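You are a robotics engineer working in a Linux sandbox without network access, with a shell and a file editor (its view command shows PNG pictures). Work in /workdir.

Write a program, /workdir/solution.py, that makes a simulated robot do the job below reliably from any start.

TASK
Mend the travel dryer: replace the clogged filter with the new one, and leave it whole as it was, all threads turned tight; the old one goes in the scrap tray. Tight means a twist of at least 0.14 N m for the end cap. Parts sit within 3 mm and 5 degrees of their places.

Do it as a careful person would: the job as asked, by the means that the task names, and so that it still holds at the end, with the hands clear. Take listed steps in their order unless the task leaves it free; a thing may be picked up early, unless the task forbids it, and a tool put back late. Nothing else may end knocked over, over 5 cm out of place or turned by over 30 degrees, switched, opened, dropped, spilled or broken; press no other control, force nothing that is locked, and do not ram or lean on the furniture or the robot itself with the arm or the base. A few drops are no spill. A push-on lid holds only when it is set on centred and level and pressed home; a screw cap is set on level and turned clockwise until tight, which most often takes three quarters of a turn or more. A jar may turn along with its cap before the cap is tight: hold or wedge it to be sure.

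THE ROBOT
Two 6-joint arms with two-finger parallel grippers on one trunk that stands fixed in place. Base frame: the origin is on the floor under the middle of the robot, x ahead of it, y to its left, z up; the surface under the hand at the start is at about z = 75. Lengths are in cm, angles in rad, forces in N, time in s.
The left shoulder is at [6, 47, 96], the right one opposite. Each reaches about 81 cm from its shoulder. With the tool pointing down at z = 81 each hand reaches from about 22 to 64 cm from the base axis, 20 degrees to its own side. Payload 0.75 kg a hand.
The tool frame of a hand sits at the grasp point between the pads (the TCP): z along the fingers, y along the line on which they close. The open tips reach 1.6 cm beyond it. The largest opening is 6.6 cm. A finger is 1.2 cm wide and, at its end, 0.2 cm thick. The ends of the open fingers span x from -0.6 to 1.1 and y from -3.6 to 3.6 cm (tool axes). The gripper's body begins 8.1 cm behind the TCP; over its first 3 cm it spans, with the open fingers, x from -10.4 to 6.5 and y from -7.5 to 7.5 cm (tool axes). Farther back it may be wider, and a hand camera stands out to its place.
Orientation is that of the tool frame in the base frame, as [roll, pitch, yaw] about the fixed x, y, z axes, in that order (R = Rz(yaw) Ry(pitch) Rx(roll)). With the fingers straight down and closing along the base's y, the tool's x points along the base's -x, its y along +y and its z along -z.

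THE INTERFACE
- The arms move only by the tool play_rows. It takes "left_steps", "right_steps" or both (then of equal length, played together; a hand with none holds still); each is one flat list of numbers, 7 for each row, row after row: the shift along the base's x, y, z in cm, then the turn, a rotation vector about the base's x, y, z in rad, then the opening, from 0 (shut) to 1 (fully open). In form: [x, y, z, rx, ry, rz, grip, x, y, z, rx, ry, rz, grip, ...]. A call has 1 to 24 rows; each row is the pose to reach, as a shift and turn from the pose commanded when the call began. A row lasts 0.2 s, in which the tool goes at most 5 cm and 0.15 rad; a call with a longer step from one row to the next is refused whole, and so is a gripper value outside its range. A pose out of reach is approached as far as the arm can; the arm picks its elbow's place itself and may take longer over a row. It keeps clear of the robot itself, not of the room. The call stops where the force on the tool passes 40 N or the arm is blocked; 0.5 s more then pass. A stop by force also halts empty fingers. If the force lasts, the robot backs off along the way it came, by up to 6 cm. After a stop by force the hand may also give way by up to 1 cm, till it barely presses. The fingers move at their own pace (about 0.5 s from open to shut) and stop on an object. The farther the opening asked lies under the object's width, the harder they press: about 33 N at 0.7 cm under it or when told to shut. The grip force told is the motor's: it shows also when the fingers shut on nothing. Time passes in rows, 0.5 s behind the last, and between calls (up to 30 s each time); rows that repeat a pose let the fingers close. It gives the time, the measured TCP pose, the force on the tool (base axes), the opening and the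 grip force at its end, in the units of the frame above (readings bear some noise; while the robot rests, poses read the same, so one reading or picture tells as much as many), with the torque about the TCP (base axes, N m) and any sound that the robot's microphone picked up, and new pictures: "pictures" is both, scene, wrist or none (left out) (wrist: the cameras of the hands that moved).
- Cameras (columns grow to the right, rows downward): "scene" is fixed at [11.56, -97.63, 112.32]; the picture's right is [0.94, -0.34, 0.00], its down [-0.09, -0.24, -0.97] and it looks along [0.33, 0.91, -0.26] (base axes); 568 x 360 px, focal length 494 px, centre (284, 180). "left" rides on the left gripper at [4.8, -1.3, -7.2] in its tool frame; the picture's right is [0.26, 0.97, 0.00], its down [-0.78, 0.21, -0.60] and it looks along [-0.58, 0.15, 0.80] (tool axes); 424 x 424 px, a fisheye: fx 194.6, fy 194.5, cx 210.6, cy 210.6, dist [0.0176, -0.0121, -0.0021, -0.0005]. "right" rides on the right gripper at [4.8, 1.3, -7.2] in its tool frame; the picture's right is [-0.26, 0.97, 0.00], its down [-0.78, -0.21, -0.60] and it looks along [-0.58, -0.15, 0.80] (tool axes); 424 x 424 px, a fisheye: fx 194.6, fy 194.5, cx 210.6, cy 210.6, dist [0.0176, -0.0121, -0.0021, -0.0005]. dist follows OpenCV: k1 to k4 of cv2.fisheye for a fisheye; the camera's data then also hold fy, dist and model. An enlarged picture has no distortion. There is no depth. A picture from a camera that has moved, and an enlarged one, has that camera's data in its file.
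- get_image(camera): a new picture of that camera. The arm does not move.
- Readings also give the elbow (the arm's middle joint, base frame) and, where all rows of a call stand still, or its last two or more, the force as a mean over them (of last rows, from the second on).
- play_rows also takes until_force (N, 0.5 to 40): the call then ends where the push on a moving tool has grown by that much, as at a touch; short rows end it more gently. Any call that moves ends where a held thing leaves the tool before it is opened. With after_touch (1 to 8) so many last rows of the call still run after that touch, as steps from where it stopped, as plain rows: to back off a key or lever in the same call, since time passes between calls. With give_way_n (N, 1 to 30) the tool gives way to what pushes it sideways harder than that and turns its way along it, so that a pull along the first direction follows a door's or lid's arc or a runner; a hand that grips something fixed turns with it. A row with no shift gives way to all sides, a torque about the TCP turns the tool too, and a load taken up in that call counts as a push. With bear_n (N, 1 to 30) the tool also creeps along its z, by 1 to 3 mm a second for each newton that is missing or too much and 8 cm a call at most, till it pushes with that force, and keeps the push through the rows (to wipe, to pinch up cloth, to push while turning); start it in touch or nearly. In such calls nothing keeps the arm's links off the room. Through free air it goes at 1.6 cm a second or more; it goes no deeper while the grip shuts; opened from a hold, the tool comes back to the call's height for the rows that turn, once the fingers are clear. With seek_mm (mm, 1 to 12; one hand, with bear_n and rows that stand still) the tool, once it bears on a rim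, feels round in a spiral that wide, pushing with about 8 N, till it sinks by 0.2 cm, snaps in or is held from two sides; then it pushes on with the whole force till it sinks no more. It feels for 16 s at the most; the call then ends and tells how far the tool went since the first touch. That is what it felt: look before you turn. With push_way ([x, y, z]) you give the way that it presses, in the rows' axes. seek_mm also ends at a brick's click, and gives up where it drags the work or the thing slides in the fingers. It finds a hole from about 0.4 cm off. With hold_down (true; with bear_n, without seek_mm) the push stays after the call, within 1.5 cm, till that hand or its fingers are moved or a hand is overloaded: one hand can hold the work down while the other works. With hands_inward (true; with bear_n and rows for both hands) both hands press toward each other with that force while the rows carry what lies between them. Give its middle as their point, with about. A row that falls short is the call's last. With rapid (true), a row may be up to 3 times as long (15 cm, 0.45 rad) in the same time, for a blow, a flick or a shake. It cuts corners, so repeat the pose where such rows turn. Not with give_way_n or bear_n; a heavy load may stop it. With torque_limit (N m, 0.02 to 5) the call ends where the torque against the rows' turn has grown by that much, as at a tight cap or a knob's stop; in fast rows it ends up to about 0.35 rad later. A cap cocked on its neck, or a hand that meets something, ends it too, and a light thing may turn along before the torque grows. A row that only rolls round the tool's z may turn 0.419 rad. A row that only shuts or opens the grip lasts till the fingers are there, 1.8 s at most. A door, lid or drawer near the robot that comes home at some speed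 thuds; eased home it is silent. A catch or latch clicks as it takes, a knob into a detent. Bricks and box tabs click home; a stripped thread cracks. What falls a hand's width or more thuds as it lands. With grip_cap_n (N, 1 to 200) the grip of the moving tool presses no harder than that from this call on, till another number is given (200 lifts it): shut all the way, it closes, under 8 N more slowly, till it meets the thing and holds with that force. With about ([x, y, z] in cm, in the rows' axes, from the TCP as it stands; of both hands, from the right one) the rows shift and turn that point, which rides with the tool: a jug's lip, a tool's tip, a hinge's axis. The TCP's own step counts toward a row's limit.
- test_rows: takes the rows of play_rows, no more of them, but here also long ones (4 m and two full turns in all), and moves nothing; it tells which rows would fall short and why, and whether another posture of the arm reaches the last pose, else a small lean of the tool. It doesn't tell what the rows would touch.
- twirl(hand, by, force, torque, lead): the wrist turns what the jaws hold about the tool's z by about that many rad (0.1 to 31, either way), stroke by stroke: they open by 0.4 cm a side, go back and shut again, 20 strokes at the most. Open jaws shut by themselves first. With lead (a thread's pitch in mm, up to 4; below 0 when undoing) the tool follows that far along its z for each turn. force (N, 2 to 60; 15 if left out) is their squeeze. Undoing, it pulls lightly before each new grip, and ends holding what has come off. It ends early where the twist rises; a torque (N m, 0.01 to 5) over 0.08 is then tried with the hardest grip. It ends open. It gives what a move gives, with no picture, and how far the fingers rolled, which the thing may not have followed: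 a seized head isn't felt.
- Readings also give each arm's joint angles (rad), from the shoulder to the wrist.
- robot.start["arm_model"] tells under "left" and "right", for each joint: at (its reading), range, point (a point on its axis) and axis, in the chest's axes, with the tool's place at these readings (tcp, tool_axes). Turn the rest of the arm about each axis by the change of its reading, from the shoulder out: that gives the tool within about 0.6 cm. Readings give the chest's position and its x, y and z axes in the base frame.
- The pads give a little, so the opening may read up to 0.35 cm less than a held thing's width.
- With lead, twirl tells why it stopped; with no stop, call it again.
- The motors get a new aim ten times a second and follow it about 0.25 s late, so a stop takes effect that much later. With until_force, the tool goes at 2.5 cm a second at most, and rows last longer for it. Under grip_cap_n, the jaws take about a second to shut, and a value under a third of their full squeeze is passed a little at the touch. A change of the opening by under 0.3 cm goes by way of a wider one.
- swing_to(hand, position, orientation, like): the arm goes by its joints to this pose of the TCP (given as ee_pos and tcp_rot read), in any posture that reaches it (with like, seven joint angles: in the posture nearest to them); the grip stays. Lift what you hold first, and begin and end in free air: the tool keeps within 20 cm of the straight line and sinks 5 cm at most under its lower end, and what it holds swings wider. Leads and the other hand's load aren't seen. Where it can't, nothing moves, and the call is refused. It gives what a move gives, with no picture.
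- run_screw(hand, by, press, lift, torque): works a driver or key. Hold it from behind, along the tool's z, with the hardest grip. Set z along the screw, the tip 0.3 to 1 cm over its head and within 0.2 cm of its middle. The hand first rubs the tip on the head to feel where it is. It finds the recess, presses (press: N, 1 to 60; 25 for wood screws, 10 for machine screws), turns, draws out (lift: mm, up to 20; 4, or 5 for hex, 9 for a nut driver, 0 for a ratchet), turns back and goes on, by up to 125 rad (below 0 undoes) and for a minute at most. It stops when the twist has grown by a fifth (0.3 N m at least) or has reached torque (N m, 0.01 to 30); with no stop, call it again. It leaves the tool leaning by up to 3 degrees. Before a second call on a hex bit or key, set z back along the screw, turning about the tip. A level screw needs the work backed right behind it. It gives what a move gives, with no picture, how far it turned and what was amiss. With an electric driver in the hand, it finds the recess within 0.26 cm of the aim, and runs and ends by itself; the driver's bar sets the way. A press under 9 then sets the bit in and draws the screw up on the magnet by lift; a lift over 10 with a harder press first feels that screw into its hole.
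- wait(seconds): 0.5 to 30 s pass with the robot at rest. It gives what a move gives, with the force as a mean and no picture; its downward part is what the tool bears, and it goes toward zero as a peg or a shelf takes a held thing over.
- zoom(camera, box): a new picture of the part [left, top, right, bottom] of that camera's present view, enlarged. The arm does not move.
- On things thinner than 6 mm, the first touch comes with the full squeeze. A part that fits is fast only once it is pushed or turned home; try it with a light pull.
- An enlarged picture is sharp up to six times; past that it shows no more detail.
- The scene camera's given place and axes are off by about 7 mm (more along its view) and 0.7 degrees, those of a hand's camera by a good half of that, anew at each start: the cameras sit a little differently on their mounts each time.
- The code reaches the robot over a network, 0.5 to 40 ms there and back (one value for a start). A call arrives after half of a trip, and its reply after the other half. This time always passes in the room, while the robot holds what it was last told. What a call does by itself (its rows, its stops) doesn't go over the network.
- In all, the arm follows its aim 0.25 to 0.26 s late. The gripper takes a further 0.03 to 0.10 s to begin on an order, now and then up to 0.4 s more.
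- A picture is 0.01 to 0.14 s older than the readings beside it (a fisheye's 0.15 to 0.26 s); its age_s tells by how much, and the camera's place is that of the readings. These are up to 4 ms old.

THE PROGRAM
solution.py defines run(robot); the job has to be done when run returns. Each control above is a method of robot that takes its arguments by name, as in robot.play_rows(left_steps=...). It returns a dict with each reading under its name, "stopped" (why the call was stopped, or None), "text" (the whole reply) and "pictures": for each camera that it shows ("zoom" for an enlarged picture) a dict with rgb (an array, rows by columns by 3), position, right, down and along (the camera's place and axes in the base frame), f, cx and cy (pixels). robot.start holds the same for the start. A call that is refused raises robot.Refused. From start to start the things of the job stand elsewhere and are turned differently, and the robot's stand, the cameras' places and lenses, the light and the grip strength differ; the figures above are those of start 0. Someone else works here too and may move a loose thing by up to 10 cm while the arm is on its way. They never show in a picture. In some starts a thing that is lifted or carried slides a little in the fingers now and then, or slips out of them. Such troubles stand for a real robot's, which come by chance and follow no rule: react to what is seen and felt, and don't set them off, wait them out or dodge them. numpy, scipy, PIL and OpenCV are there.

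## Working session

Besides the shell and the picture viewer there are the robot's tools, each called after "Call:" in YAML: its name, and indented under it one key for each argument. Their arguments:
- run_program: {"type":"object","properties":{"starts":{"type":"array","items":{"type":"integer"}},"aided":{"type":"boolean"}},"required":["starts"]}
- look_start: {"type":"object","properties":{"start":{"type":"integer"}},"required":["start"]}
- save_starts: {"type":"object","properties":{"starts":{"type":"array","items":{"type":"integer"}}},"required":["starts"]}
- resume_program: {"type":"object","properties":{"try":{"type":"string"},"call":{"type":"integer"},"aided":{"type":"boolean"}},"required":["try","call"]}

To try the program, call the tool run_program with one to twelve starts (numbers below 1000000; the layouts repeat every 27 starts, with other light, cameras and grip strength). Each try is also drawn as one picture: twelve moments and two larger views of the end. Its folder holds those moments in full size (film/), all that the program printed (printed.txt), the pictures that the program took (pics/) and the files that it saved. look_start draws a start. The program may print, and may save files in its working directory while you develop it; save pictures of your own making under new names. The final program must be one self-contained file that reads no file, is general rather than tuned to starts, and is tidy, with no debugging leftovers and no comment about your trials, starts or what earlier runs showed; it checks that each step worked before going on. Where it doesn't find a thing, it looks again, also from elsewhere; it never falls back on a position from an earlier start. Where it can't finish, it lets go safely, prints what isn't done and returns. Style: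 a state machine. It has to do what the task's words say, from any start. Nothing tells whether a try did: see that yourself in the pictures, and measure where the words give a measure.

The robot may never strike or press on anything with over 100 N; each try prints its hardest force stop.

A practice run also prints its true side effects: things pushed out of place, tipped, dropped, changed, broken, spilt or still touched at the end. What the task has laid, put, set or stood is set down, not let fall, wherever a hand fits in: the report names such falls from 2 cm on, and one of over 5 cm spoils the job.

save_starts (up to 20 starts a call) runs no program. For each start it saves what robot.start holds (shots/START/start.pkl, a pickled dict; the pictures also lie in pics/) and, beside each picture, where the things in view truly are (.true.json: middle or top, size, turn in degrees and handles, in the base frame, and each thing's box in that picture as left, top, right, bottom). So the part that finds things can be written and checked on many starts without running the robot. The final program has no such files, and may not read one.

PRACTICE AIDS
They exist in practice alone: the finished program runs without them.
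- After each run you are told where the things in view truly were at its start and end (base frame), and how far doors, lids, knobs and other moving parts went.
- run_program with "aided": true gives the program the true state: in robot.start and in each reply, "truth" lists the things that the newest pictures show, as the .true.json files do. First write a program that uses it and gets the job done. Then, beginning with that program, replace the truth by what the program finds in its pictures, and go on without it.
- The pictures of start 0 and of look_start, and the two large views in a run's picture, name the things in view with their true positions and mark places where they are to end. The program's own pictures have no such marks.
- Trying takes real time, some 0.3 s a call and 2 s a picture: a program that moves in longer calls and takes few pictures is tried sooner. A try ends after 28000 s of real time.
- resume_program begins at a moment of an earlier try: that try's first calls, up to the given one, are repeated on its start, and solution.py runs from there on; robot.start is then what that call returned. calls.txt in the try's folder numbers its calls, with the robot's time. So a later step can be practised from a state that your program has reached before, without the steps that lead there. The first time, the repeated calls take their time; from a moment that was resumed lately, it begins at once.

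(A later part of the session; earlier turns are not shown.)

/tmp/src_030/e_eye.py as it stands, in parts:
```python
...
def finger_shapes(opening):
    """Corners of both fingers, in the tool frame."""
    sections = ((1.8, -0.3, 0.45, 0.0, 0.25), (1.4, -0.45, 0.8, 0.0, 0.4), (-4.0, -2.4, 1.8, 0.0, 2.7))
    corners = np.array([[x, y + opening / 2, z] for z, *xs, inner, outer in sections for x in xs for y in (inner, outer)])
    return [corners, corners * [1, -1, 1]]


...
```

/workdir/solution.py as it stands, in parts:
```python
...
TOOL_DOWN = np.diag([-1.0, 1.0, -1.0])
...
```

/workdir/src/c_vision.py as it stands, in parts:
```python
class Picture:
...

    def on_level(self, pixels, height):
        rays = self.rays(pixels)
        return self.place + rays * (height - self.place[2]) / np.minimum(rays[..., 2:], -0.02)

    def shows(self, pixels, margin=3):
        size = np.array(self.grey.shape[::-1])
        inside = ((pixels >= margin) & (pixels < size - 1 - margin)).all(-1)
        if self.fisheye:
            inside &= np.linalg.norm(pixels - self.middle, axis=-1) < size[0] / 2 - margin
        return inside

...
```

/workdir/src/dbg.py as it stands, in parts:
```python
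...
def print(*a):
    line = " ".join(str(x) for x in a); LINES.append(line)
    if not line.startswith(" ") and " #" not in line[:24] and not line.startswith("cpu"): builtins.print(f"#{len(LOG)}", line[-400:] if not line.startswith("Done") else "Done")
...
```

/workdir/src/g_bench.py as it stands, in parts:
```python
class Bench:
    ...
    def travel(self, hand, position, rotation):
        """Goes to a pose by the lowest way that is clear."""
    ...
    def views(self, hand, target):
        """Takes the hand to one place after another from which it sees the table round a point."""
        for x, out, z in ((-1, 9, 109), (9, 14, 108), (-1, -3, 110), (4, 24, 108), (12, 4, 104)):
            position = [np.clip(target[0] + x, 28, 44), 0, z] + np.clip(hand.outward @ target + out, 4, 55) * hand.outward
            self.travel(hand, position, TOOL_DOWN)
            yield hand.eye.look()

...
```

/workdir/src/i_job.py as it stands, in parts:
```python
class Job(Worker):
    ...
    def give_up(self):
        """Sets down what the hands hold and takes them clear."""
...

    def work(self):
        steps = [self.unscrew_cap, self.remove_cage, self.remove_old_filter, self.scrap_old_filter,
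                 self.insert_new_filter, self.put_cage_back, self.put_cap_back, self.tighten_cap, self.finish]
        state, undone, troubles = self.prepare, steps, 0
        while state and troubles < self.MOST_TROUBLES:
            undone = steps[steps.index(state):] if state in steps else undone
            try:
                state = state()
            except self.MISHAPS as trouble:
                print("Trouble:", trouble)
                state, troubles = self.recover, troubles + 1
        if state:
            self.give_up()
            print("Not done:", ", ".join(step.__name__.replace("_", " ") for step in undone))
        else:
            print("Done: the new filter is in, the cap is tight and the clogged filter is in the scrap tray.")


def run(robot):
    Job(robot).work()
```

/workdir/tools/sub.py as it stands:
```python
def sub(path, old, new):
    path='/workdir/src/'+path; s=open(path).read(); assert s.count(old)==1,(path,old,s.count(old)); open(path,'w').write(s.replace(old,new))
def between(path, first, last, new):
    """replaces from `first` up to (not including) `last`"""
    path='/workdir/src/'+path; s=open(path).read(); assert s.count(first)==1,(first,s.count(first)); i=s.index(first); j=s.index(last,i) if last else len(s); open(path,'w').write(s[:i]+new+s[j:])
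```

```bash
cd /workdir && cat src/h_moves.py; cat src/dbg.py; cat src/drops.py; cat plan.txt
```

```text
class Worker(Bench):
    """The moves that the job is made of."""

    PITCH = 0.3
    STROKE = 2.85
    TIGHT = 0.14
    WRIST_FRICTION = 0.14

    def __init__(self, robot):
        super().__init__(robot)
        self.holding, self.way_back = False, []

    def hold_poses(self, rotation_in_handle):
        """The right hand's poses far from the handle, near it and on it."""
        frame = turn(UP * self.handle_yaw)
        rotation, above = frame @ rotation_in_handle, frame @ np.cross([1, 0, 0], -rotation_in_handle[:, 1])
        grip = self.right.neck + frame @ [11.3, 0, -DRYER.HANDLE_DEPTH] + 0.3 * above
        return [(grip + back * frame[:, 0] + up * above, rotation) for back, up in ((7, 9), (2, 6), (0, 0))]

    def hold_grip(self):
        """A grip on the handle that the right arm reaches, and the arm's posture in front of it."""
        hand = self.right
        for lean, roll in ((1.15, 0), (1.15, 0.3), (1.15, -0.3), (1.1, 0.55), (1.1, -0.55), (1.0, 0.8), (1.0, -0.8)):
            grip = turn([roll, 0, 0]) @ pointing(math.pi, lean)
            poses = self.hold_poses(grip)
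            postures = [hand.posture(*poses[0], wrist)
                        for wrist in ((0, -0.8), (1.2, -0.8), (-1.2, -0.8), (1.2, 1), (-1.2, 1))]
            postures = [angles for angles in postures if angles is not None and abs(angles[5]) < 2.4]
            if postures and all(hand.stretch(*pose) < hand.WRIST_REACH for pose in poses):
                return grip, min(postures, key=lambda angles: norm(angles - hand.angles))
        raise Trouble("the handle is out of the right hand's reach")

    def sight_dryer(self, across, gain=1.0):
        """Looks where the dryer stands as the right hand has it, and levels that hand by it."""
        hand = self.right
        fit = hand.see_dryer(hand.neck, self.handle_yaw, across)
        if not fit:
            raise Trouble("the dryer is not in front of the right hand")
        hand.neck, self.handle_yaw = hand.level_by(fit, gain), bearing(fit.rotation[:, 0])

    def hold(self):
        """The right hand takes the handle's end, well away from the switch."""
        hand = self.right
        if self.holding:
            return
        if self.left.position[1] < self.left.neck[1] + 13:
            self.rest(self.left)
        self.rest(hand)
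        hand.neck = self.left.neck
        grip, posture = self.hold_grip()
        hand.swing_to(*self.hold_poses(grip)[0], posture)
        self.way_back = self.hold_poses(grip)[:1]
        for step, across in enumerate((3.0, 1.0)):
            hand.move(*self.hold_poses(grip)[step], within=0.6)
            self.sight_dryer(across, 0.5 if step else 1.0)
        self.way_back = self.hold_poses(grip)[1::-1]
        hand.move(*self.hold_poses(grip)[2], within=0.15, pace=1.0, tries=3)
        hand.set_opening(0, grip_cap_n=200)
        self.holding = True
        if not 2.7 < hand.opening < 3.7:
            raise Trouble("the right hand did not get hold of the handle")

    def release(self):
        hand = self.right
        if self.way_back:
            hand.set_opening(FULL_OPENING)
            self.holding = False
            while self.way_back:
                hand.move(*self.way_back.pop(0), within=1.0, pace=1.5)
            hand.swing_to(hand.rest_position, TOOL_DOWN, hand.posture(hand.rest_position, TOOL_DOWN))

    def come_over(self, hand, part, top):
        """Brings the open hand over a part; returns the grip's rotation."""
        rotation, room = self.grip_rotation(hand, part, top)
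        if room < 1.0 and self.holding and top[2] < TABLE + 8:
            self.rest(hand)
            self.release()
            rotation, _ = self.grip_rotation(hand, part, top)
        self.travel(hand, hand.grip_position(part, top, rotation) + (part.bite + 4.5) * UP, rotation)
        return rotation

    def see_on_dryer(self, hand, part):
        """The pose of the dryer's topmost part. The right hand goes by the teal body to find it."""
        body = hand is self.right and hand.see_dryer(hand.neck, self.handle_yaw, 3.0)
        if body:
            sight = body.position - hand.camera
            neck = hand.camera + sight * (hand.neck[2] - hand.camera[2]) / sight[2]
            fit = hand.see(part, neck + part.seat * UP, 0.9, 0.08, 1.4)
            if fit:
                return fit
        return hand.find(part, hand.neck + part.seat * UP, 4.0)

    def over_dryer(self, hand, part):
        """Brings the open hand over the dryer's topmost part; returns its top and the grip's rotation."""
        rotation = self.come_over(hand, part, hand.neck + part.seat * UP)
        for step in ([0, 0, 0], [-2.5, 0, 0], [2.5, 2.5, 1.5]):
            hand.move(hand.position + step, hand.eased(hand.position + step, rotation), within=1.0)
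            fit = self.see_on_dryer(hand, part)
            if fit:
                top = hand.level_by(fit)
                hand.neck = at_height(top, hand.neck[2])
                return top, rotation
        raise Trouble(f"the {part.name} is not where it was")

    def grip_on_dryer(self, hand, part, showing):
        top = hand.close_in(showing, *self.over_dryer(hand, showing))
        hand.neck = top - part.seat * UP
        hand.clasp(part, top)

    def lift_from_table(self, hand, part):
        for look_round in (part not in self.on_table, True, True):
            if look_round:
                self.find_part(hand, part)
            rotation = self.come_over(hand, part, self.on_table[part])
            fit = hand.find(part, self.on_table[part], 4.0)
            if fit:
                break
        else:
            raise Trouble(f"the {part.name} is not where it was seen")
        top = self.on_table[part] = hand.level_by(fit)
        hand.clasp(part, hand.close_in(part, top, rotation))
        del self.on_table[part]
        hand.glide(hand.position + 3.5 * UP, rotation, pace=1.0, settle=1)

    def set_down(self, hand, foot):
        """Stands the load on a surface; returns where its top is then."""
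        rotation = self.setting_rotation(hand, foot)
        self.travel(hand, *hand.pose_for_load(foot + 4.0 * UP, rotation))
        hand.check_load()
        hand.move(*hand.pose_for_load(foot + 1.3 * UP, rotation), within=0.4, pace=1.0)
        hand.bear_down(4)
        top = hand.load_pose()[0]
        hand.let_go()
        return top

    def park(self):
        part = self.left.load
        self.on_table[part] = self.set_down(self.left, self.free_spot())

    def see_neck(self, across, showing=None):
        """Sees the left hand's load and the neck in one picture; False if the neck doesn't show."""
        hand = self.left
        corners = np.vstack([hand.load.corners_at(*hand.load_pose()), COLLAR.corners_at(hand.neck)])
        picture = hand.picture_of(corners, across - 0.5)
        if not (hand.check_load(picture, showing) or hand.check_load(None, showing)):
            raise Trouble(f"the {hand.load.name} does not lie in the fingers as it should")
        fit = measure(picture, COLLAR, hand.neck, LEVEL, across, (2, 2, 0.02, 1e-4, 1e-4, 1e-4), hand.covers(), 0)
        if fit.share > COLLAR.sure:
            hand.neck = at_height(fit.position, self.neck_height)
        return fit.share > COLLAR.sure

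    def foot_from_neck(self, showing=None):
        """The way from the neck to the foot of the left hand's load, as seen now."""
        if not self.see_neck(0.8, showing):
            raise Trouble("the dryer's neck is lost from sight")
        return self.left.load_foot() - self.left.neck

    def hover(self, height):
        """Carries the load to a place over the dryer from which the neck shows beside it."""
        hand = self.left
        hand.correction, hand.neck = self.level_at_neck, at_height(hand.neck, self.neck_height)
        for ahead in (0.0, 1.6, -1.6):
            pose = hand.pose_for_load(hand.neck + [ahead, 0, height], TOOL_DOWN)
            self.travel(hand, *pose)
            hand.move(*pose, within=0.4, tries=1)
            if self.see_neck(2.2):
                return
        raise Trouble("the dryer's neck is not to be seen")

    def line_up(self, height, within):
        """Brings the load's foot onto the dryer's axis, this high over the neck."""
        hand = self.left
        for _ in range(4):
            hand.glide(*hand.pose_for_load(hand.neck + height * UP, TOOL_DOWN), pace=0.8)
            if norm(self.foot_from_neck()[:2]) < within:
                return

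    def put_on_dryer(self):
        """Sets the left hand's load in its place on the dryer, and keeps hold of it."""
        hand, part = self.left, self.left.load
        showing = SEATED_FILTER if isinstance(part, Filter) else part
        beneath = {SEATED_FILTER: BORE, CAGE: SEATED_FILTER, CAP: CAGE}[showing]
        self.hold()
        self.hover(beneath.seat + 3.0)
        self.line_up(beneath.seat + 1.2, 0.2 if beneath.seat > part.entry else 0.8)
        for _ in range(5):
            self.line_up(part.entry + 0.4, 0.11)
            hand.glide(*hand.pose_for_load(hand.neck + (part.entry - 0.8) * UP, TOOL_DOWN), pace=0.15)
            entered = self.foot_from_neck(showing)[2] < part.entry - 0.15
            if entered and degrees_between(hand.load_pose()[1][:, 2], UP) < 5:
                hand.bear_down(5)
                if hand.load_is_home():
                    return
            hand.glide(hand.position + UP, hand.rotation, pace=0.4)
        raise Trouble(f"the {part.name} does not go into its place")

    def reseat(self, part, showing, fit):
        """Lifts a part that lies askew on the dryer, and sets it in its place."""
        hand = self.left
        for height in (5.0, 2.5, 2.0, 0.0, 0.0):
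            rotation = turn(swing(UP, fit.axis)) @ TOOL_DOWN
            hand.move(fit.position + (height + 1.9 - part.bite) * fit.axis, rotation, 0.12, pace=0.8, tries=2)
            fit = hand.see(showing, fit.position, 0.8, 0.08, rotation=fit.rotation)
            if not fit:
                raise Trouble(f"the {part.name} is not under the left hand")
        hand.clasp(part, fit.position, fit.rotation)
        hand.glide(hand.position + 1.7 * (fit.axis + UP), hand.rotation, pace=0.4)
        self.put_on_dryer()
        hand.let_go()

    def sits_right(self, part):
        """Looks whether the topmost part sits level and all the way down."""
        fit = self.left.see(part, self.left.neck + part.seat * UP, tilt=0.15)
        return fit and fit.lean < 4.5 and fit.position[2] - self.neck_height - part.seat < 0.3

    def take_cap(self, top, angle):
        """Grips the cap on the dryer with the wrist rolled to this angle."""
        hand = self.left
        hand.roll_to(angle)
        hand.clasp(CAP, hand.close_in(CAP, top, hand.upright()))

    def turn_cap(self, by, **options):
        """Turns the held cap counterclockwise, following its thread; False if the turn was stopped."""
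        hand = self.left
        position, rotation = hand.position, hand.upright()
        for angle in np.linspace(0, by, math.ceil(abs(by) / 1.45) + 1)[1:]:
            rise = self.PITCH * angle / (2 * math.pi)
            if hand.glide(position + rise * UP, turn(angle * UP) @ rotation, settle=1, **options)["stopped"]:
                return False
        return True

    def cap_is_tight(self):
        """Turns on degree by degree and feels whether the cap stands a twist well over the one asked for."""
        for _ in range(14):
            self.left.play([np.r_[0, 0, 0, -0.015 * UP]] * 2)
            if self.left.reading("torque")[2] > 2 * self.TIGHT + self.WRIST_FRICTION:
                return True
        return False

    def cap_comes_off(self):
        """Lifts the cap, and feels by the hand on the handle whether the dryer stays behind."""
        hand, start, held = self.left, self.left.position, self.right.position
        hand.glide(start + 2.2 * UP, hand.rotation, pace=0.25)
        if (hand.position - start)[2] - (self.right.position - held)[2] > 1.1:
            return True
        hand.move(start, hand.rotation, within=0.1, pace=0.25, tries=2)
        return False

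    def draw_cap(self):
        """Undoes the cap by a stroke under a light pull, so that it rises where its thread ends."""
        hand, start = self.left, self.left.position
        for _ in range(8):
            reply = hand.glide(at_height(start, hand.position[2]), turn(self.STROKE / 4 * UP) @ hand.upright(),
                               settle=0, bear_n=1, push_way=[0, 0, 1], torque_limit=0.45)
            if reply["stopped"] or hand.position[2] > start[2] + 0.7:
                break
        return self.cap_comes_off()




import pickle, traceback, time as _time
np.set_printoptions(precision=2, suppress=True, linewidth=200)
LOG, FITS, LINKS, REAL = [], [], [], []
_call = Link.call
import builtins
LINES = []
def print(*a):
    line = " ".join(str(x) for x in a); LINES.append(line)
    if not line.startswith(" ") and " #" not in line[:24] and not line.startswith("cpu"): builtins.print(f"#{len(LOG)}", line[-400:] if not line.startswith("Done") else "Done")
def _said(reply):
    return " | ".join(l for l in reply["text"].split("\n") if l and not l.startswith(("left_", "right_", "chest", "time", "left joints", "right joints")))
def _logged(self, control, **kw):
    if not LINKS: LINKS.append(self)
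    t0 = _time.time(); out = _call(self, control, **kw); REAL.append((control, _time.time() - t0, self.readings["time"]))
    LOG.append((len(LOG) + 1, control, kw, {k: v for k, v in self.readings.items() if k not in ("pictures", "arm_model")}))
    opts = {k: v for k, v in kw.items() if not k.endswith("_steps")}
    if control == "swing_to" or (control == "play_rows" and (opts or out["stopped"] or "sound" in out["text"] or "microphone" in out["text"])):
        s = kw.get("hand") or ("left" if "left_steps" in kw else "right"); r = self.readings
        print(f"    #{len(LOG)} t={r['time']:.0f} {s[0]} {opts if control == 'play_rows' else control} p={np.array(r[s + '_ee_pos'])} F={r[s + '_force']} T={r[s + '_torque']} w={r[s + '_gripper_width']} gf={r[s + '_gripper_force']} j6={r[s + '_joint angles'][6]} {_said(out)[:330]}")
    return out
Link.call = _logged
def truth(name):
    for t in LINKS[0].readings.get("truth", []):
        if t["name"] == name and "centre" in t: return t
_measure = measure
def measure(picture, thing, position, rotation, across, trust, covers=(), deep=None):
    fit = _measure(picture, thing, position, rotation, across, trust, covers, deep)
    t = truth({"dryer": "cordless travel dryer", "empty neck": "cordless travel dryer", "dryer's neck": "cordless travel dryer", "filter in the neck": "new filter"}.get(thing.name, thing.name))
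    extra = f"true {t['centre']} y{t['yaw']:.0f} t{t['tilt']}" if t else ""
    print(f"  #{len(LOG)} see {thing.name}: {fit.position} d={fit.position - position} tilt={np.degrees(fit.axis[:2]).round(1)} share={fit.share:.2f}" + (f" yaw={math.degrees(bearing(fit.rotation[:, 0])):.0f}" if thing is DRYER else ""), extra)
    ok, jpg = cv2.imencode(".png", np.asarray(picture.data["rgb"], np.uint8))
    FITS.append(dict(n=len(LOG), png=jpg, data={k: v for k, v in picture.data.items() if k != "rgb"}, place=picture.place, axes=picture.axes, thing=thing.name,
                     args=(position, rotation, across, trust, list(covers), deep), fit=(fit.position, fit.rotation, fit.share), truth=t))
    return fit
def _trace(cls, name, show=None):
    f = getattr(cls, name)
    def g(self, *a, **k):
        print(f"{name} #{len(LOG)} t={LINKS[0].readings['time'] if LINKS else 0:.0f}", *[getattr(x, "name", getattr(x, "side", "")) for x in a if hasattr(x, "name") or hasattr(x, "side")])
        if show is None and isinstance(self, Job): STATES.append((len(LOG), name, _snapshot(self)))
        return f(self, *a, **k)
    g.__name__ = name; g.__doc__ = f.__doc__
    setattr(cls, name, g)
STATES = []
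def _plain(v):
    if isinstance(v, Thing): return ("thing", v.name)
    if isinstance(v, dict): return {_plain(k): _plain(x) for k, x in v.items()}
    if isinstance(v, list): return [_plain(x) for x in v]
    return v
def _back(v):
    if isinstance(v, tuple) and len(v) == 2 and isinstance(v[0], str) and v[0] == "thing": return {t.name: t for t in (CAP, CAGE, OLD_FILTER, NEW_FILTER, BORE, SEATED_FILTER)}[v[1]]
    if isinstance(v, dict): return {_back(k): _back(x) for k, x in v.items()}
    if isinstance(v, list): return [_back(x) for x in v]
    return v
def _snapshot(job):
    pick = lambda o, skip: _plain({k: v for k, v in vars(o).items() if k not in skip and not callable(v)})
    return copy.deepcopy(dict(job=pick(job, ("link", "left", "right")), **{h.side: (pick(h, ("link", "eye")), h.eye.place, h.eye.axes) for h in (job.left, job.right)}))
for _n in ("prepare", "take_stock", "unscrew_cap", "remove_cage", "remove_old_filter", "recover", "scrap_old_filter", "fetch_old_filter", "insert_new_filter", "put_cage_back", "put_cap_back", "tighten_cap", "finish"): _trace(Job, _n)
for _n in ("hold", "release", "park", "take_cap", "find_dryer", "find_part", "find_tray", "put_on_dryer", "reseat", "topmost"): _trace(Job, _n, 1)
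_level = Hand.level_by
def _level_by(self, fit, gain=1.0):
    out = _level(self, fit, gain)
    if gain == 1: print("    lean", self.side, np.degrees(turn_vector(self.correction)).round(1), out)
    return out
Hand.level_by = _level_by
_cal = Eye.calibrate
def _calibrate(self):
    ok = _cal(self); print("  calibrate", self.arm.side, ok, self.place); return ok
Eye.calibrate = _calibrate
_check = Hand.check_load
def _check_load(self, *a):
    ok = _check(self, *a); print("    load", ok, self.load_position, np.degrees(self.load_rotation[:2, 2]).round(1), self.opening); return ok
Hand.check_load = _check_load
_neck = Job.foot_from_neck
def _look_at_neck(self, *a, **k):
    out = _neck(self, *a, **k); print("    off", out, np.degrees(self.left.load_pose()[1][:2, 2]).round(1), "F", self.left.reading("force")); return out
Job.foot_from_neck = _look_at_neck
Job.MOST_TROUBLES = 4
Job.MISHAPS = (Trouble,)
_play = Arm.play
def _played(self, rows, **o):
    out = _play(self, rows, **o)
    if len(rows) == 2 and rows[0][5] == -0.015: print("    twist", self.reading("torque"), self.angles[5])
    return out
Arm.play = _played
RESUME = None
def run(robot):
    try:
        if RESUME:
            folder, state = RESUME; d = pickle.load(open(f"/workdir/runs/{folder}/log.pkl", "rb"))
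            now = dict(robot.start); robot.start = d["start"]; job = Job(robot); job.link.readings.update(now); LINKS.append(job.link)
            snap = [s for n, name, s in d["states"] if name == state][0]; vars(job).update(_back(snap["job"]))
            for h in (job.left, job.right): vars(h).update(_back(snap[h.side][0])); h.eye.place, h.eye.axes = snap[h.side][1:]
            experiment(job, state)
        else:
            Job(robot).work()
    except Exception:
        print(traceback.format_exc()[-900:])
    print("cpu", round(_time.process_time()), "calls", len(LOG))
    open("debug.txt", "w").write("\n".join(LINES))
    pickle.dump(dict(log=LOG, fits=FITS, real=REAL, states=STATES, start=robot.start), open("log.pkl", "wb"))
def experiment(job, state):
    state = getattr(job, state)
    while state: state = state()


import fcntl
def _next_plan():
    with open("/workdir/plan.txt", "r+") as f:
        fcntl.flock(f, fcntl.LOCK_EX); lines = f.read().split("\n"); f.seek(0); f.truncate(); f.write("\n".join(lines[1:]))
    return eval(lines[0]) if lines[0] else None
DROP = dict(plan="unset", way=0.0, lined=0)
_clasp = Hand.clasp
def _clasped(self, *a, **k):
    DROP["way"] = 0.0; DROP["lined"] = 0; return _clasp(self, *a, **k)
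Hand.clasp = _clasped
_line = Job.line_up
def _lined(self, *a, **k):
    DROP["lined"] += 1; return _line(self, *a, **k)
Job.line_up = _lined
_init = Job.__init__
def _inited(self, robot):
    _init(self, robot); DROP["job"] = self; DROP["plan"] = _next_plan(); print("PLAN", DROP["plan"])
Job.__init__ = _inited
_play2 = Arm.play
def _dropping(self, rows, **o):
    plan = DROP["plan"]
    if plan and getattr(self, "load", None) and plan[0] in self.load.name and plan[1] == DROP["job"].emptied and not o:
        rows = [np.array(r, float) for r in rows]; last = np.zeros(3)
        for k, r in enumerate(rows):
            DROP["way"] += norm(r[:3] - last); last = r[:3]
            if (DROP["way"] > plan[2] > 0) or (plan[2] < 0 and DROP["lined"] == -plan[2]):
                DROP["plan"] = None; wide = min(1.0, (self.opening + 0.9) / FULL_OPENING)
                seq = rows[max(0, k - 14):k + 1] if k <= 14 else rows[:k + 1][-15:]
                seq = [(x, 0.0) for x in rows[:k + 1]][:16]; k = len(seq) - 1
                seq += [(rows[min(k + i, len(rows) - 1)], wide) for i in (1, 1, 1)]
                seq += [(seq[-1][0], 0.0)] * (24 - len(seq) if len(seq) > 17 else 7)
                flat = [float(v) for row, g in seq for v in (*row[:3], *(row[3:] @ self.correction), g)]
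                out = self.link.call("play_rows", **{self.side + "_steps": flat})
                print("DROPPED", self.load.name, self.position.round(1), self.opening, _said(out)[:200]); return out
    return _play2(self, rows, **o)
Arm.play = _dropping
Job.MOST_TROUBLES = 3
_stock = Job.take_stock
def take_stock(self):
    if DROP["plan"] is None and globals().get("SURVEY"):
        self.find_dryer(); self.travel(self.left, self.left.neck + [-1, 3, 11], TOOL_DOWN); self.left.eye.look(); return None
    return _stock(self)
Job.take_stock = take_stock
```

```bash
cd /workdir && cat tools/sub.py && python3 - <<'E'
import sys; sys.path.insert(0,'tools')
from sub import *
s=open('src/i_job.py').read()
a=s.index("    def work(self):"); b=s.index("def run(robot):")
s=s[:a]+'''    def work(self):
        state, troubles = self.prepare, 0
        while state and troubles < self.MOST_TROUBLES:
            try:
                state = state()
            except self.MISHAPS as trouble:
                print("Trouble:", trouble)
                state, troubles = self.recover, troubles + 1
        if state:
            self.give_up()
        goals = (("take out the clogged filter", self.emptied or self.scrapped),
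                 ("put it in the scrap tray", self.scrapped),
                 ("put in the new filter and the mesh cage, and turn the end cap tight", self.mended),
                 ("take the hands clear", state is None))
        print("Not done:" if state else "Done:", "; ".join(goal for goal, done in goals if not (state and done)))


'''+s[b:]
open('src/i_job.py','w').write(s)
E
cat src/[a-z]_*.py > /tmp/final.py; wc /tmp/final.py; awk 'length>120{print FILENAME": "FNR": "length}' src/[a-z]_*.py
python3 - <<'E'
import re,ast
s=open('/tmp/final.py').read()
t=ast.parse(s)
names=set()
for n in ast.walk(t):
    if isinstance(n,(ast.FunctionDef,ast.ClassDef)): names.add(n.name)
    if isinstance(n,ast.Name) and isinstance(n.ctx,ast.Store): names.add(n.id)
    if isinstance(n,ast.Attribute) and isinstance(n.ctx,ast.Store): names.add(n.attr)
    if isinstance(n,ast.arg): names.add(n.arg)
print([n for n in sorted(names) if len(re.findall(r'\b'+n+r'\b',s))<2])
E
python3 -m pyflakes /tmp/final.py 2>&1 | head; python3 -m pycodestyle --max-line-length=120 /tmp/final.py 2>&1 | head
```

```text
def sub(path, old, new):
    path='/workdir/src/'+path; s=open(path).read(); assert s.count(old)==1,(path,old,s.count(old)); open(path,'w').write(s.replace(old,new))
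def between(path, first, last, new):
    """replaces from `first` up to (not including) `last`"""
    path='/workdir/src/'+path; s=open(path).read(); assert s.count(first)==1,(first,s.count(first)); i=s.index(first); j=s.index(last,i) if last else len(s); open(path,'w').write(s[:i]+new+s[j:])
 1564  8486 74295 /tmp/final.py
src/e_eye.py: 18: 122
src/g_bench.py: 59: 122
['on_level', 'run']
python3.13: No module named pyflakes
python3.13: No module named pycodestyle
```

```bash
cd /workdir && grep -v "^ " runs/035_start312/debug.txt | head -70; cat tools/digest.py
```

```text
PLAN ('new', True, -1)
prepare #0 t=0
take_stock #7 t=8
find_dryer #7 t=8
find_part #10 t=10 left new filter
topmost #13 t=20
unscrew_cap #16 t=24
hold #16 t=24
take_cap #29 t=55
take_cap #47 t=90
take_cap #63 t=124
park #77 t=151
remove_cage #85 t=166
hold #85 t=166
park #97 t=183
remove_old_filter #105 t=199
release #106 t=203
find_tray #110 t=211
scrap_old_filter #124 t=230
insert_new_filter #136 t=252
hold #136 t=252
topmost #145 t=280
put_on_dryer #159 t=302
hold #159 t=302
DROPPED new filter [25.5  2.5 96.8] 0.01 
Trouble: the new filter slipped out of the left hand
recover #164 t=314
release #167 t=322
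take_stock #173 t=334
find_dryer #173 t=334
topmost #176 t=336
reseat #182 t=347 new filter filter in the neck
put_on_dryer #199 t=373
hold #199 t=373
put_cage_back #222 t=434
find_part #229 t=441 left mesh cage
put_on_dryer #243 t=463
hold #243 t=463
put_cap_back #258 t=485
put_on_dryer #270 t=503
hold #270 t=503
tighten_cap #284 t=524
hold #284 t=524
take_cap #289 t=543
take_cap #303 t=578
finish #325 t=614
release #326 t=618
Done: the new filter is in, the cap is tight and the clogged filter is in the scrap tray.
cpu 126 calls 330
#!/usr/bin/env python3
"""digest.py run : margins of each try"""
import sys,glob,re,pickle,numpy as np
np.set_printoptions(precision=2,suppress=True,linewidth=200)
for f in sorted(glob.glob(f'/workdir/runs/{sys.argv[1]}_*/debug.txt')):
    L=open(f).read().split('\n'); d=pickle.load(open(f.replace('debug.txt','log.pkl'),'rb'))
    tw=[float(l.split(']')[0].split()[-1]) for l in L if 'twist' in l[:12]]
    offs=sum('    off' in l for l in L); takes=sum(l.startswith('take_cap') for l in L); holds=sum('swing_to' in l for l in L)//2
    low={}
    for l in L:
        m=re.match(r'  #(\d+) see (.*?):.*share=([\d.]+)',l)
        if m: low.setdefault(m[2],{}).setdefault(m[1],[]).append(float(m[3]))
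    low={k.split()[-1][:4]+k[0]:sorted(max(x) for x in v.values())[:2] for k,v in low.items()}
    loads=np.array([[float(x) for x in re.findall(r'-?\d+\.\d*',l)] for l in L if l.startswith('    load')])
    snd=[(n,l[:70]) for n,c,kw,r in d['log'] if c=='play_rows' for l in r['text'].split('\n') if 'sound' in l.lower() or 'microphone' in l.lower() or 'reach' in l]
    F=max(max(np.linalg.norm(r[s+'_force']) for s in('left','right')) for n,c,kw,r in d['log'])
    print(f.split('/')[-2],'twist',tw,'offs',offs,'takes',takes,'holds',holds,'Fmax',round(F),'loadfail',sum('load False' in l for l in L),L[-1],snd[:3])
    print('     ',' '.join(f'{k}={v}' for k,v in low.items()))
```

```bash
cd /workdir && grep -n "on_level" tools/*.py src/*.py | head; python3 - <<'E'
import sys; sys.path.insert(0,'tools')
from sub import *
between('c_vision.py','    def on_level(self','    def shows(self','')
sub('e_eye.py','''    corners = np.array([[x, y + opening / 2, z] for z, *xs, inner, outer in sections for x in xs for y in (inner, outer)])
''','''    corners = np.array([[x, y + opening / 2, z]
                        for z, *xs, inner, outer in sections for x in xs for y in (inner, outer)])
''')
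sub('g_bench.py','''            position = [np.clip(target[0] + x, 28, 44), 0, z] + np.clip(hand.outward @ target + out, 4, 55) * hand.outward
            self.travel(hand, position, TOOL_DOWN)
''','''            aside = np.clip(hand.outward @ target + out, 4, 55) * hand.outward
            self.travel(hand, aside + [np.clip(target[0] + x, 28, 44), 0, z], TOOL_DOWN)
''')
E
tools/b.sh; tail -5 solution.py; python3 -c "
import random; random.seed(1)
used=[0,1,2,3,4,5,6,7,9,11,13,14,17,21,23,26,29,33,34,35,37,39,40,53,139,312,1015,4068,11116,27074,81103,210003,324052,540054,809974,899994]
import collections; print(sorted(collections.Counter(u%27 for u in used).items()))
for b in range(10):
    L=[(b*12+i)%27 for i in range(12)]
    print([27*random.randrange(100,37000)+l for l in L])
"
```

```text
src/c_vision.py:43:    def on_level(self, pixels, height):
    open("debug.txt", "w").write("\n".join(LINES))
    pickle.dump(dict(log=LOG, fits=FITS, real=REAL, states=STATES, start=robot.start), open("log.pkl", "wb"))
def experiment(job, state):
    state = getattr(job, state)
    while state: state = state()
[(0, 2), (1, 2), (2, 2), (3, 2), (4, 2), (5, 1), (6, 2), (7, 2), (8, 1), (9, 1), (10, 1), (11, 1), (12, 1), (13, 2), (14, 1), (15, 1), (16, 1), (17, 1), (18, 1), (19, 1), (20, 1), (21, 1), (22, 1), (23, 1), (24, 1), (25, 1), (26, 2)]
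[240435, 114346, 454034, 211332, 879340, 798044, 838329, 674413, 374201, 168786, 865954, 52850]
[692454, 768460, 6440, 790791, 473974, 407501, 183591, 564400, 56828, 42195, 47731, 960737]
[19005, 677239, 385991, 749601, 54082, 936308, 394959, 777523, 880016, 980970, 415132, 614393]
[411219, 389836, 815951, 515469, 40729, 739112, 987324, 179647, 331658, 527166, 216613, 591401]
[888861, 749623, 901094, 338631, 539512, 505520, 886302, 896779, 698708, 63777, 852448, 432221]
[718071, 735811, 308834, 652302, 973792, 665723, 155694, 779422, 902354, 193686, 292372, 924497]
[698562, 658333, 869204, 55047, 833161, 79646, 548637, 699163, 304154, 300996, 891379, 404246]
[24465, 355729, 957533, 972951, 413512, 718370, 911799, 611074, 627815, 815115, 479182, 972365]
[12813, 681631, 909566, 231408, 920503, 996023, 366303, 756670, 102029, 854007, 648106, 983717]
[356292, 895780, 734186, 860763, 634018, 735998, 615066, 5488, 955511, 958401, 588637, 813386]
```

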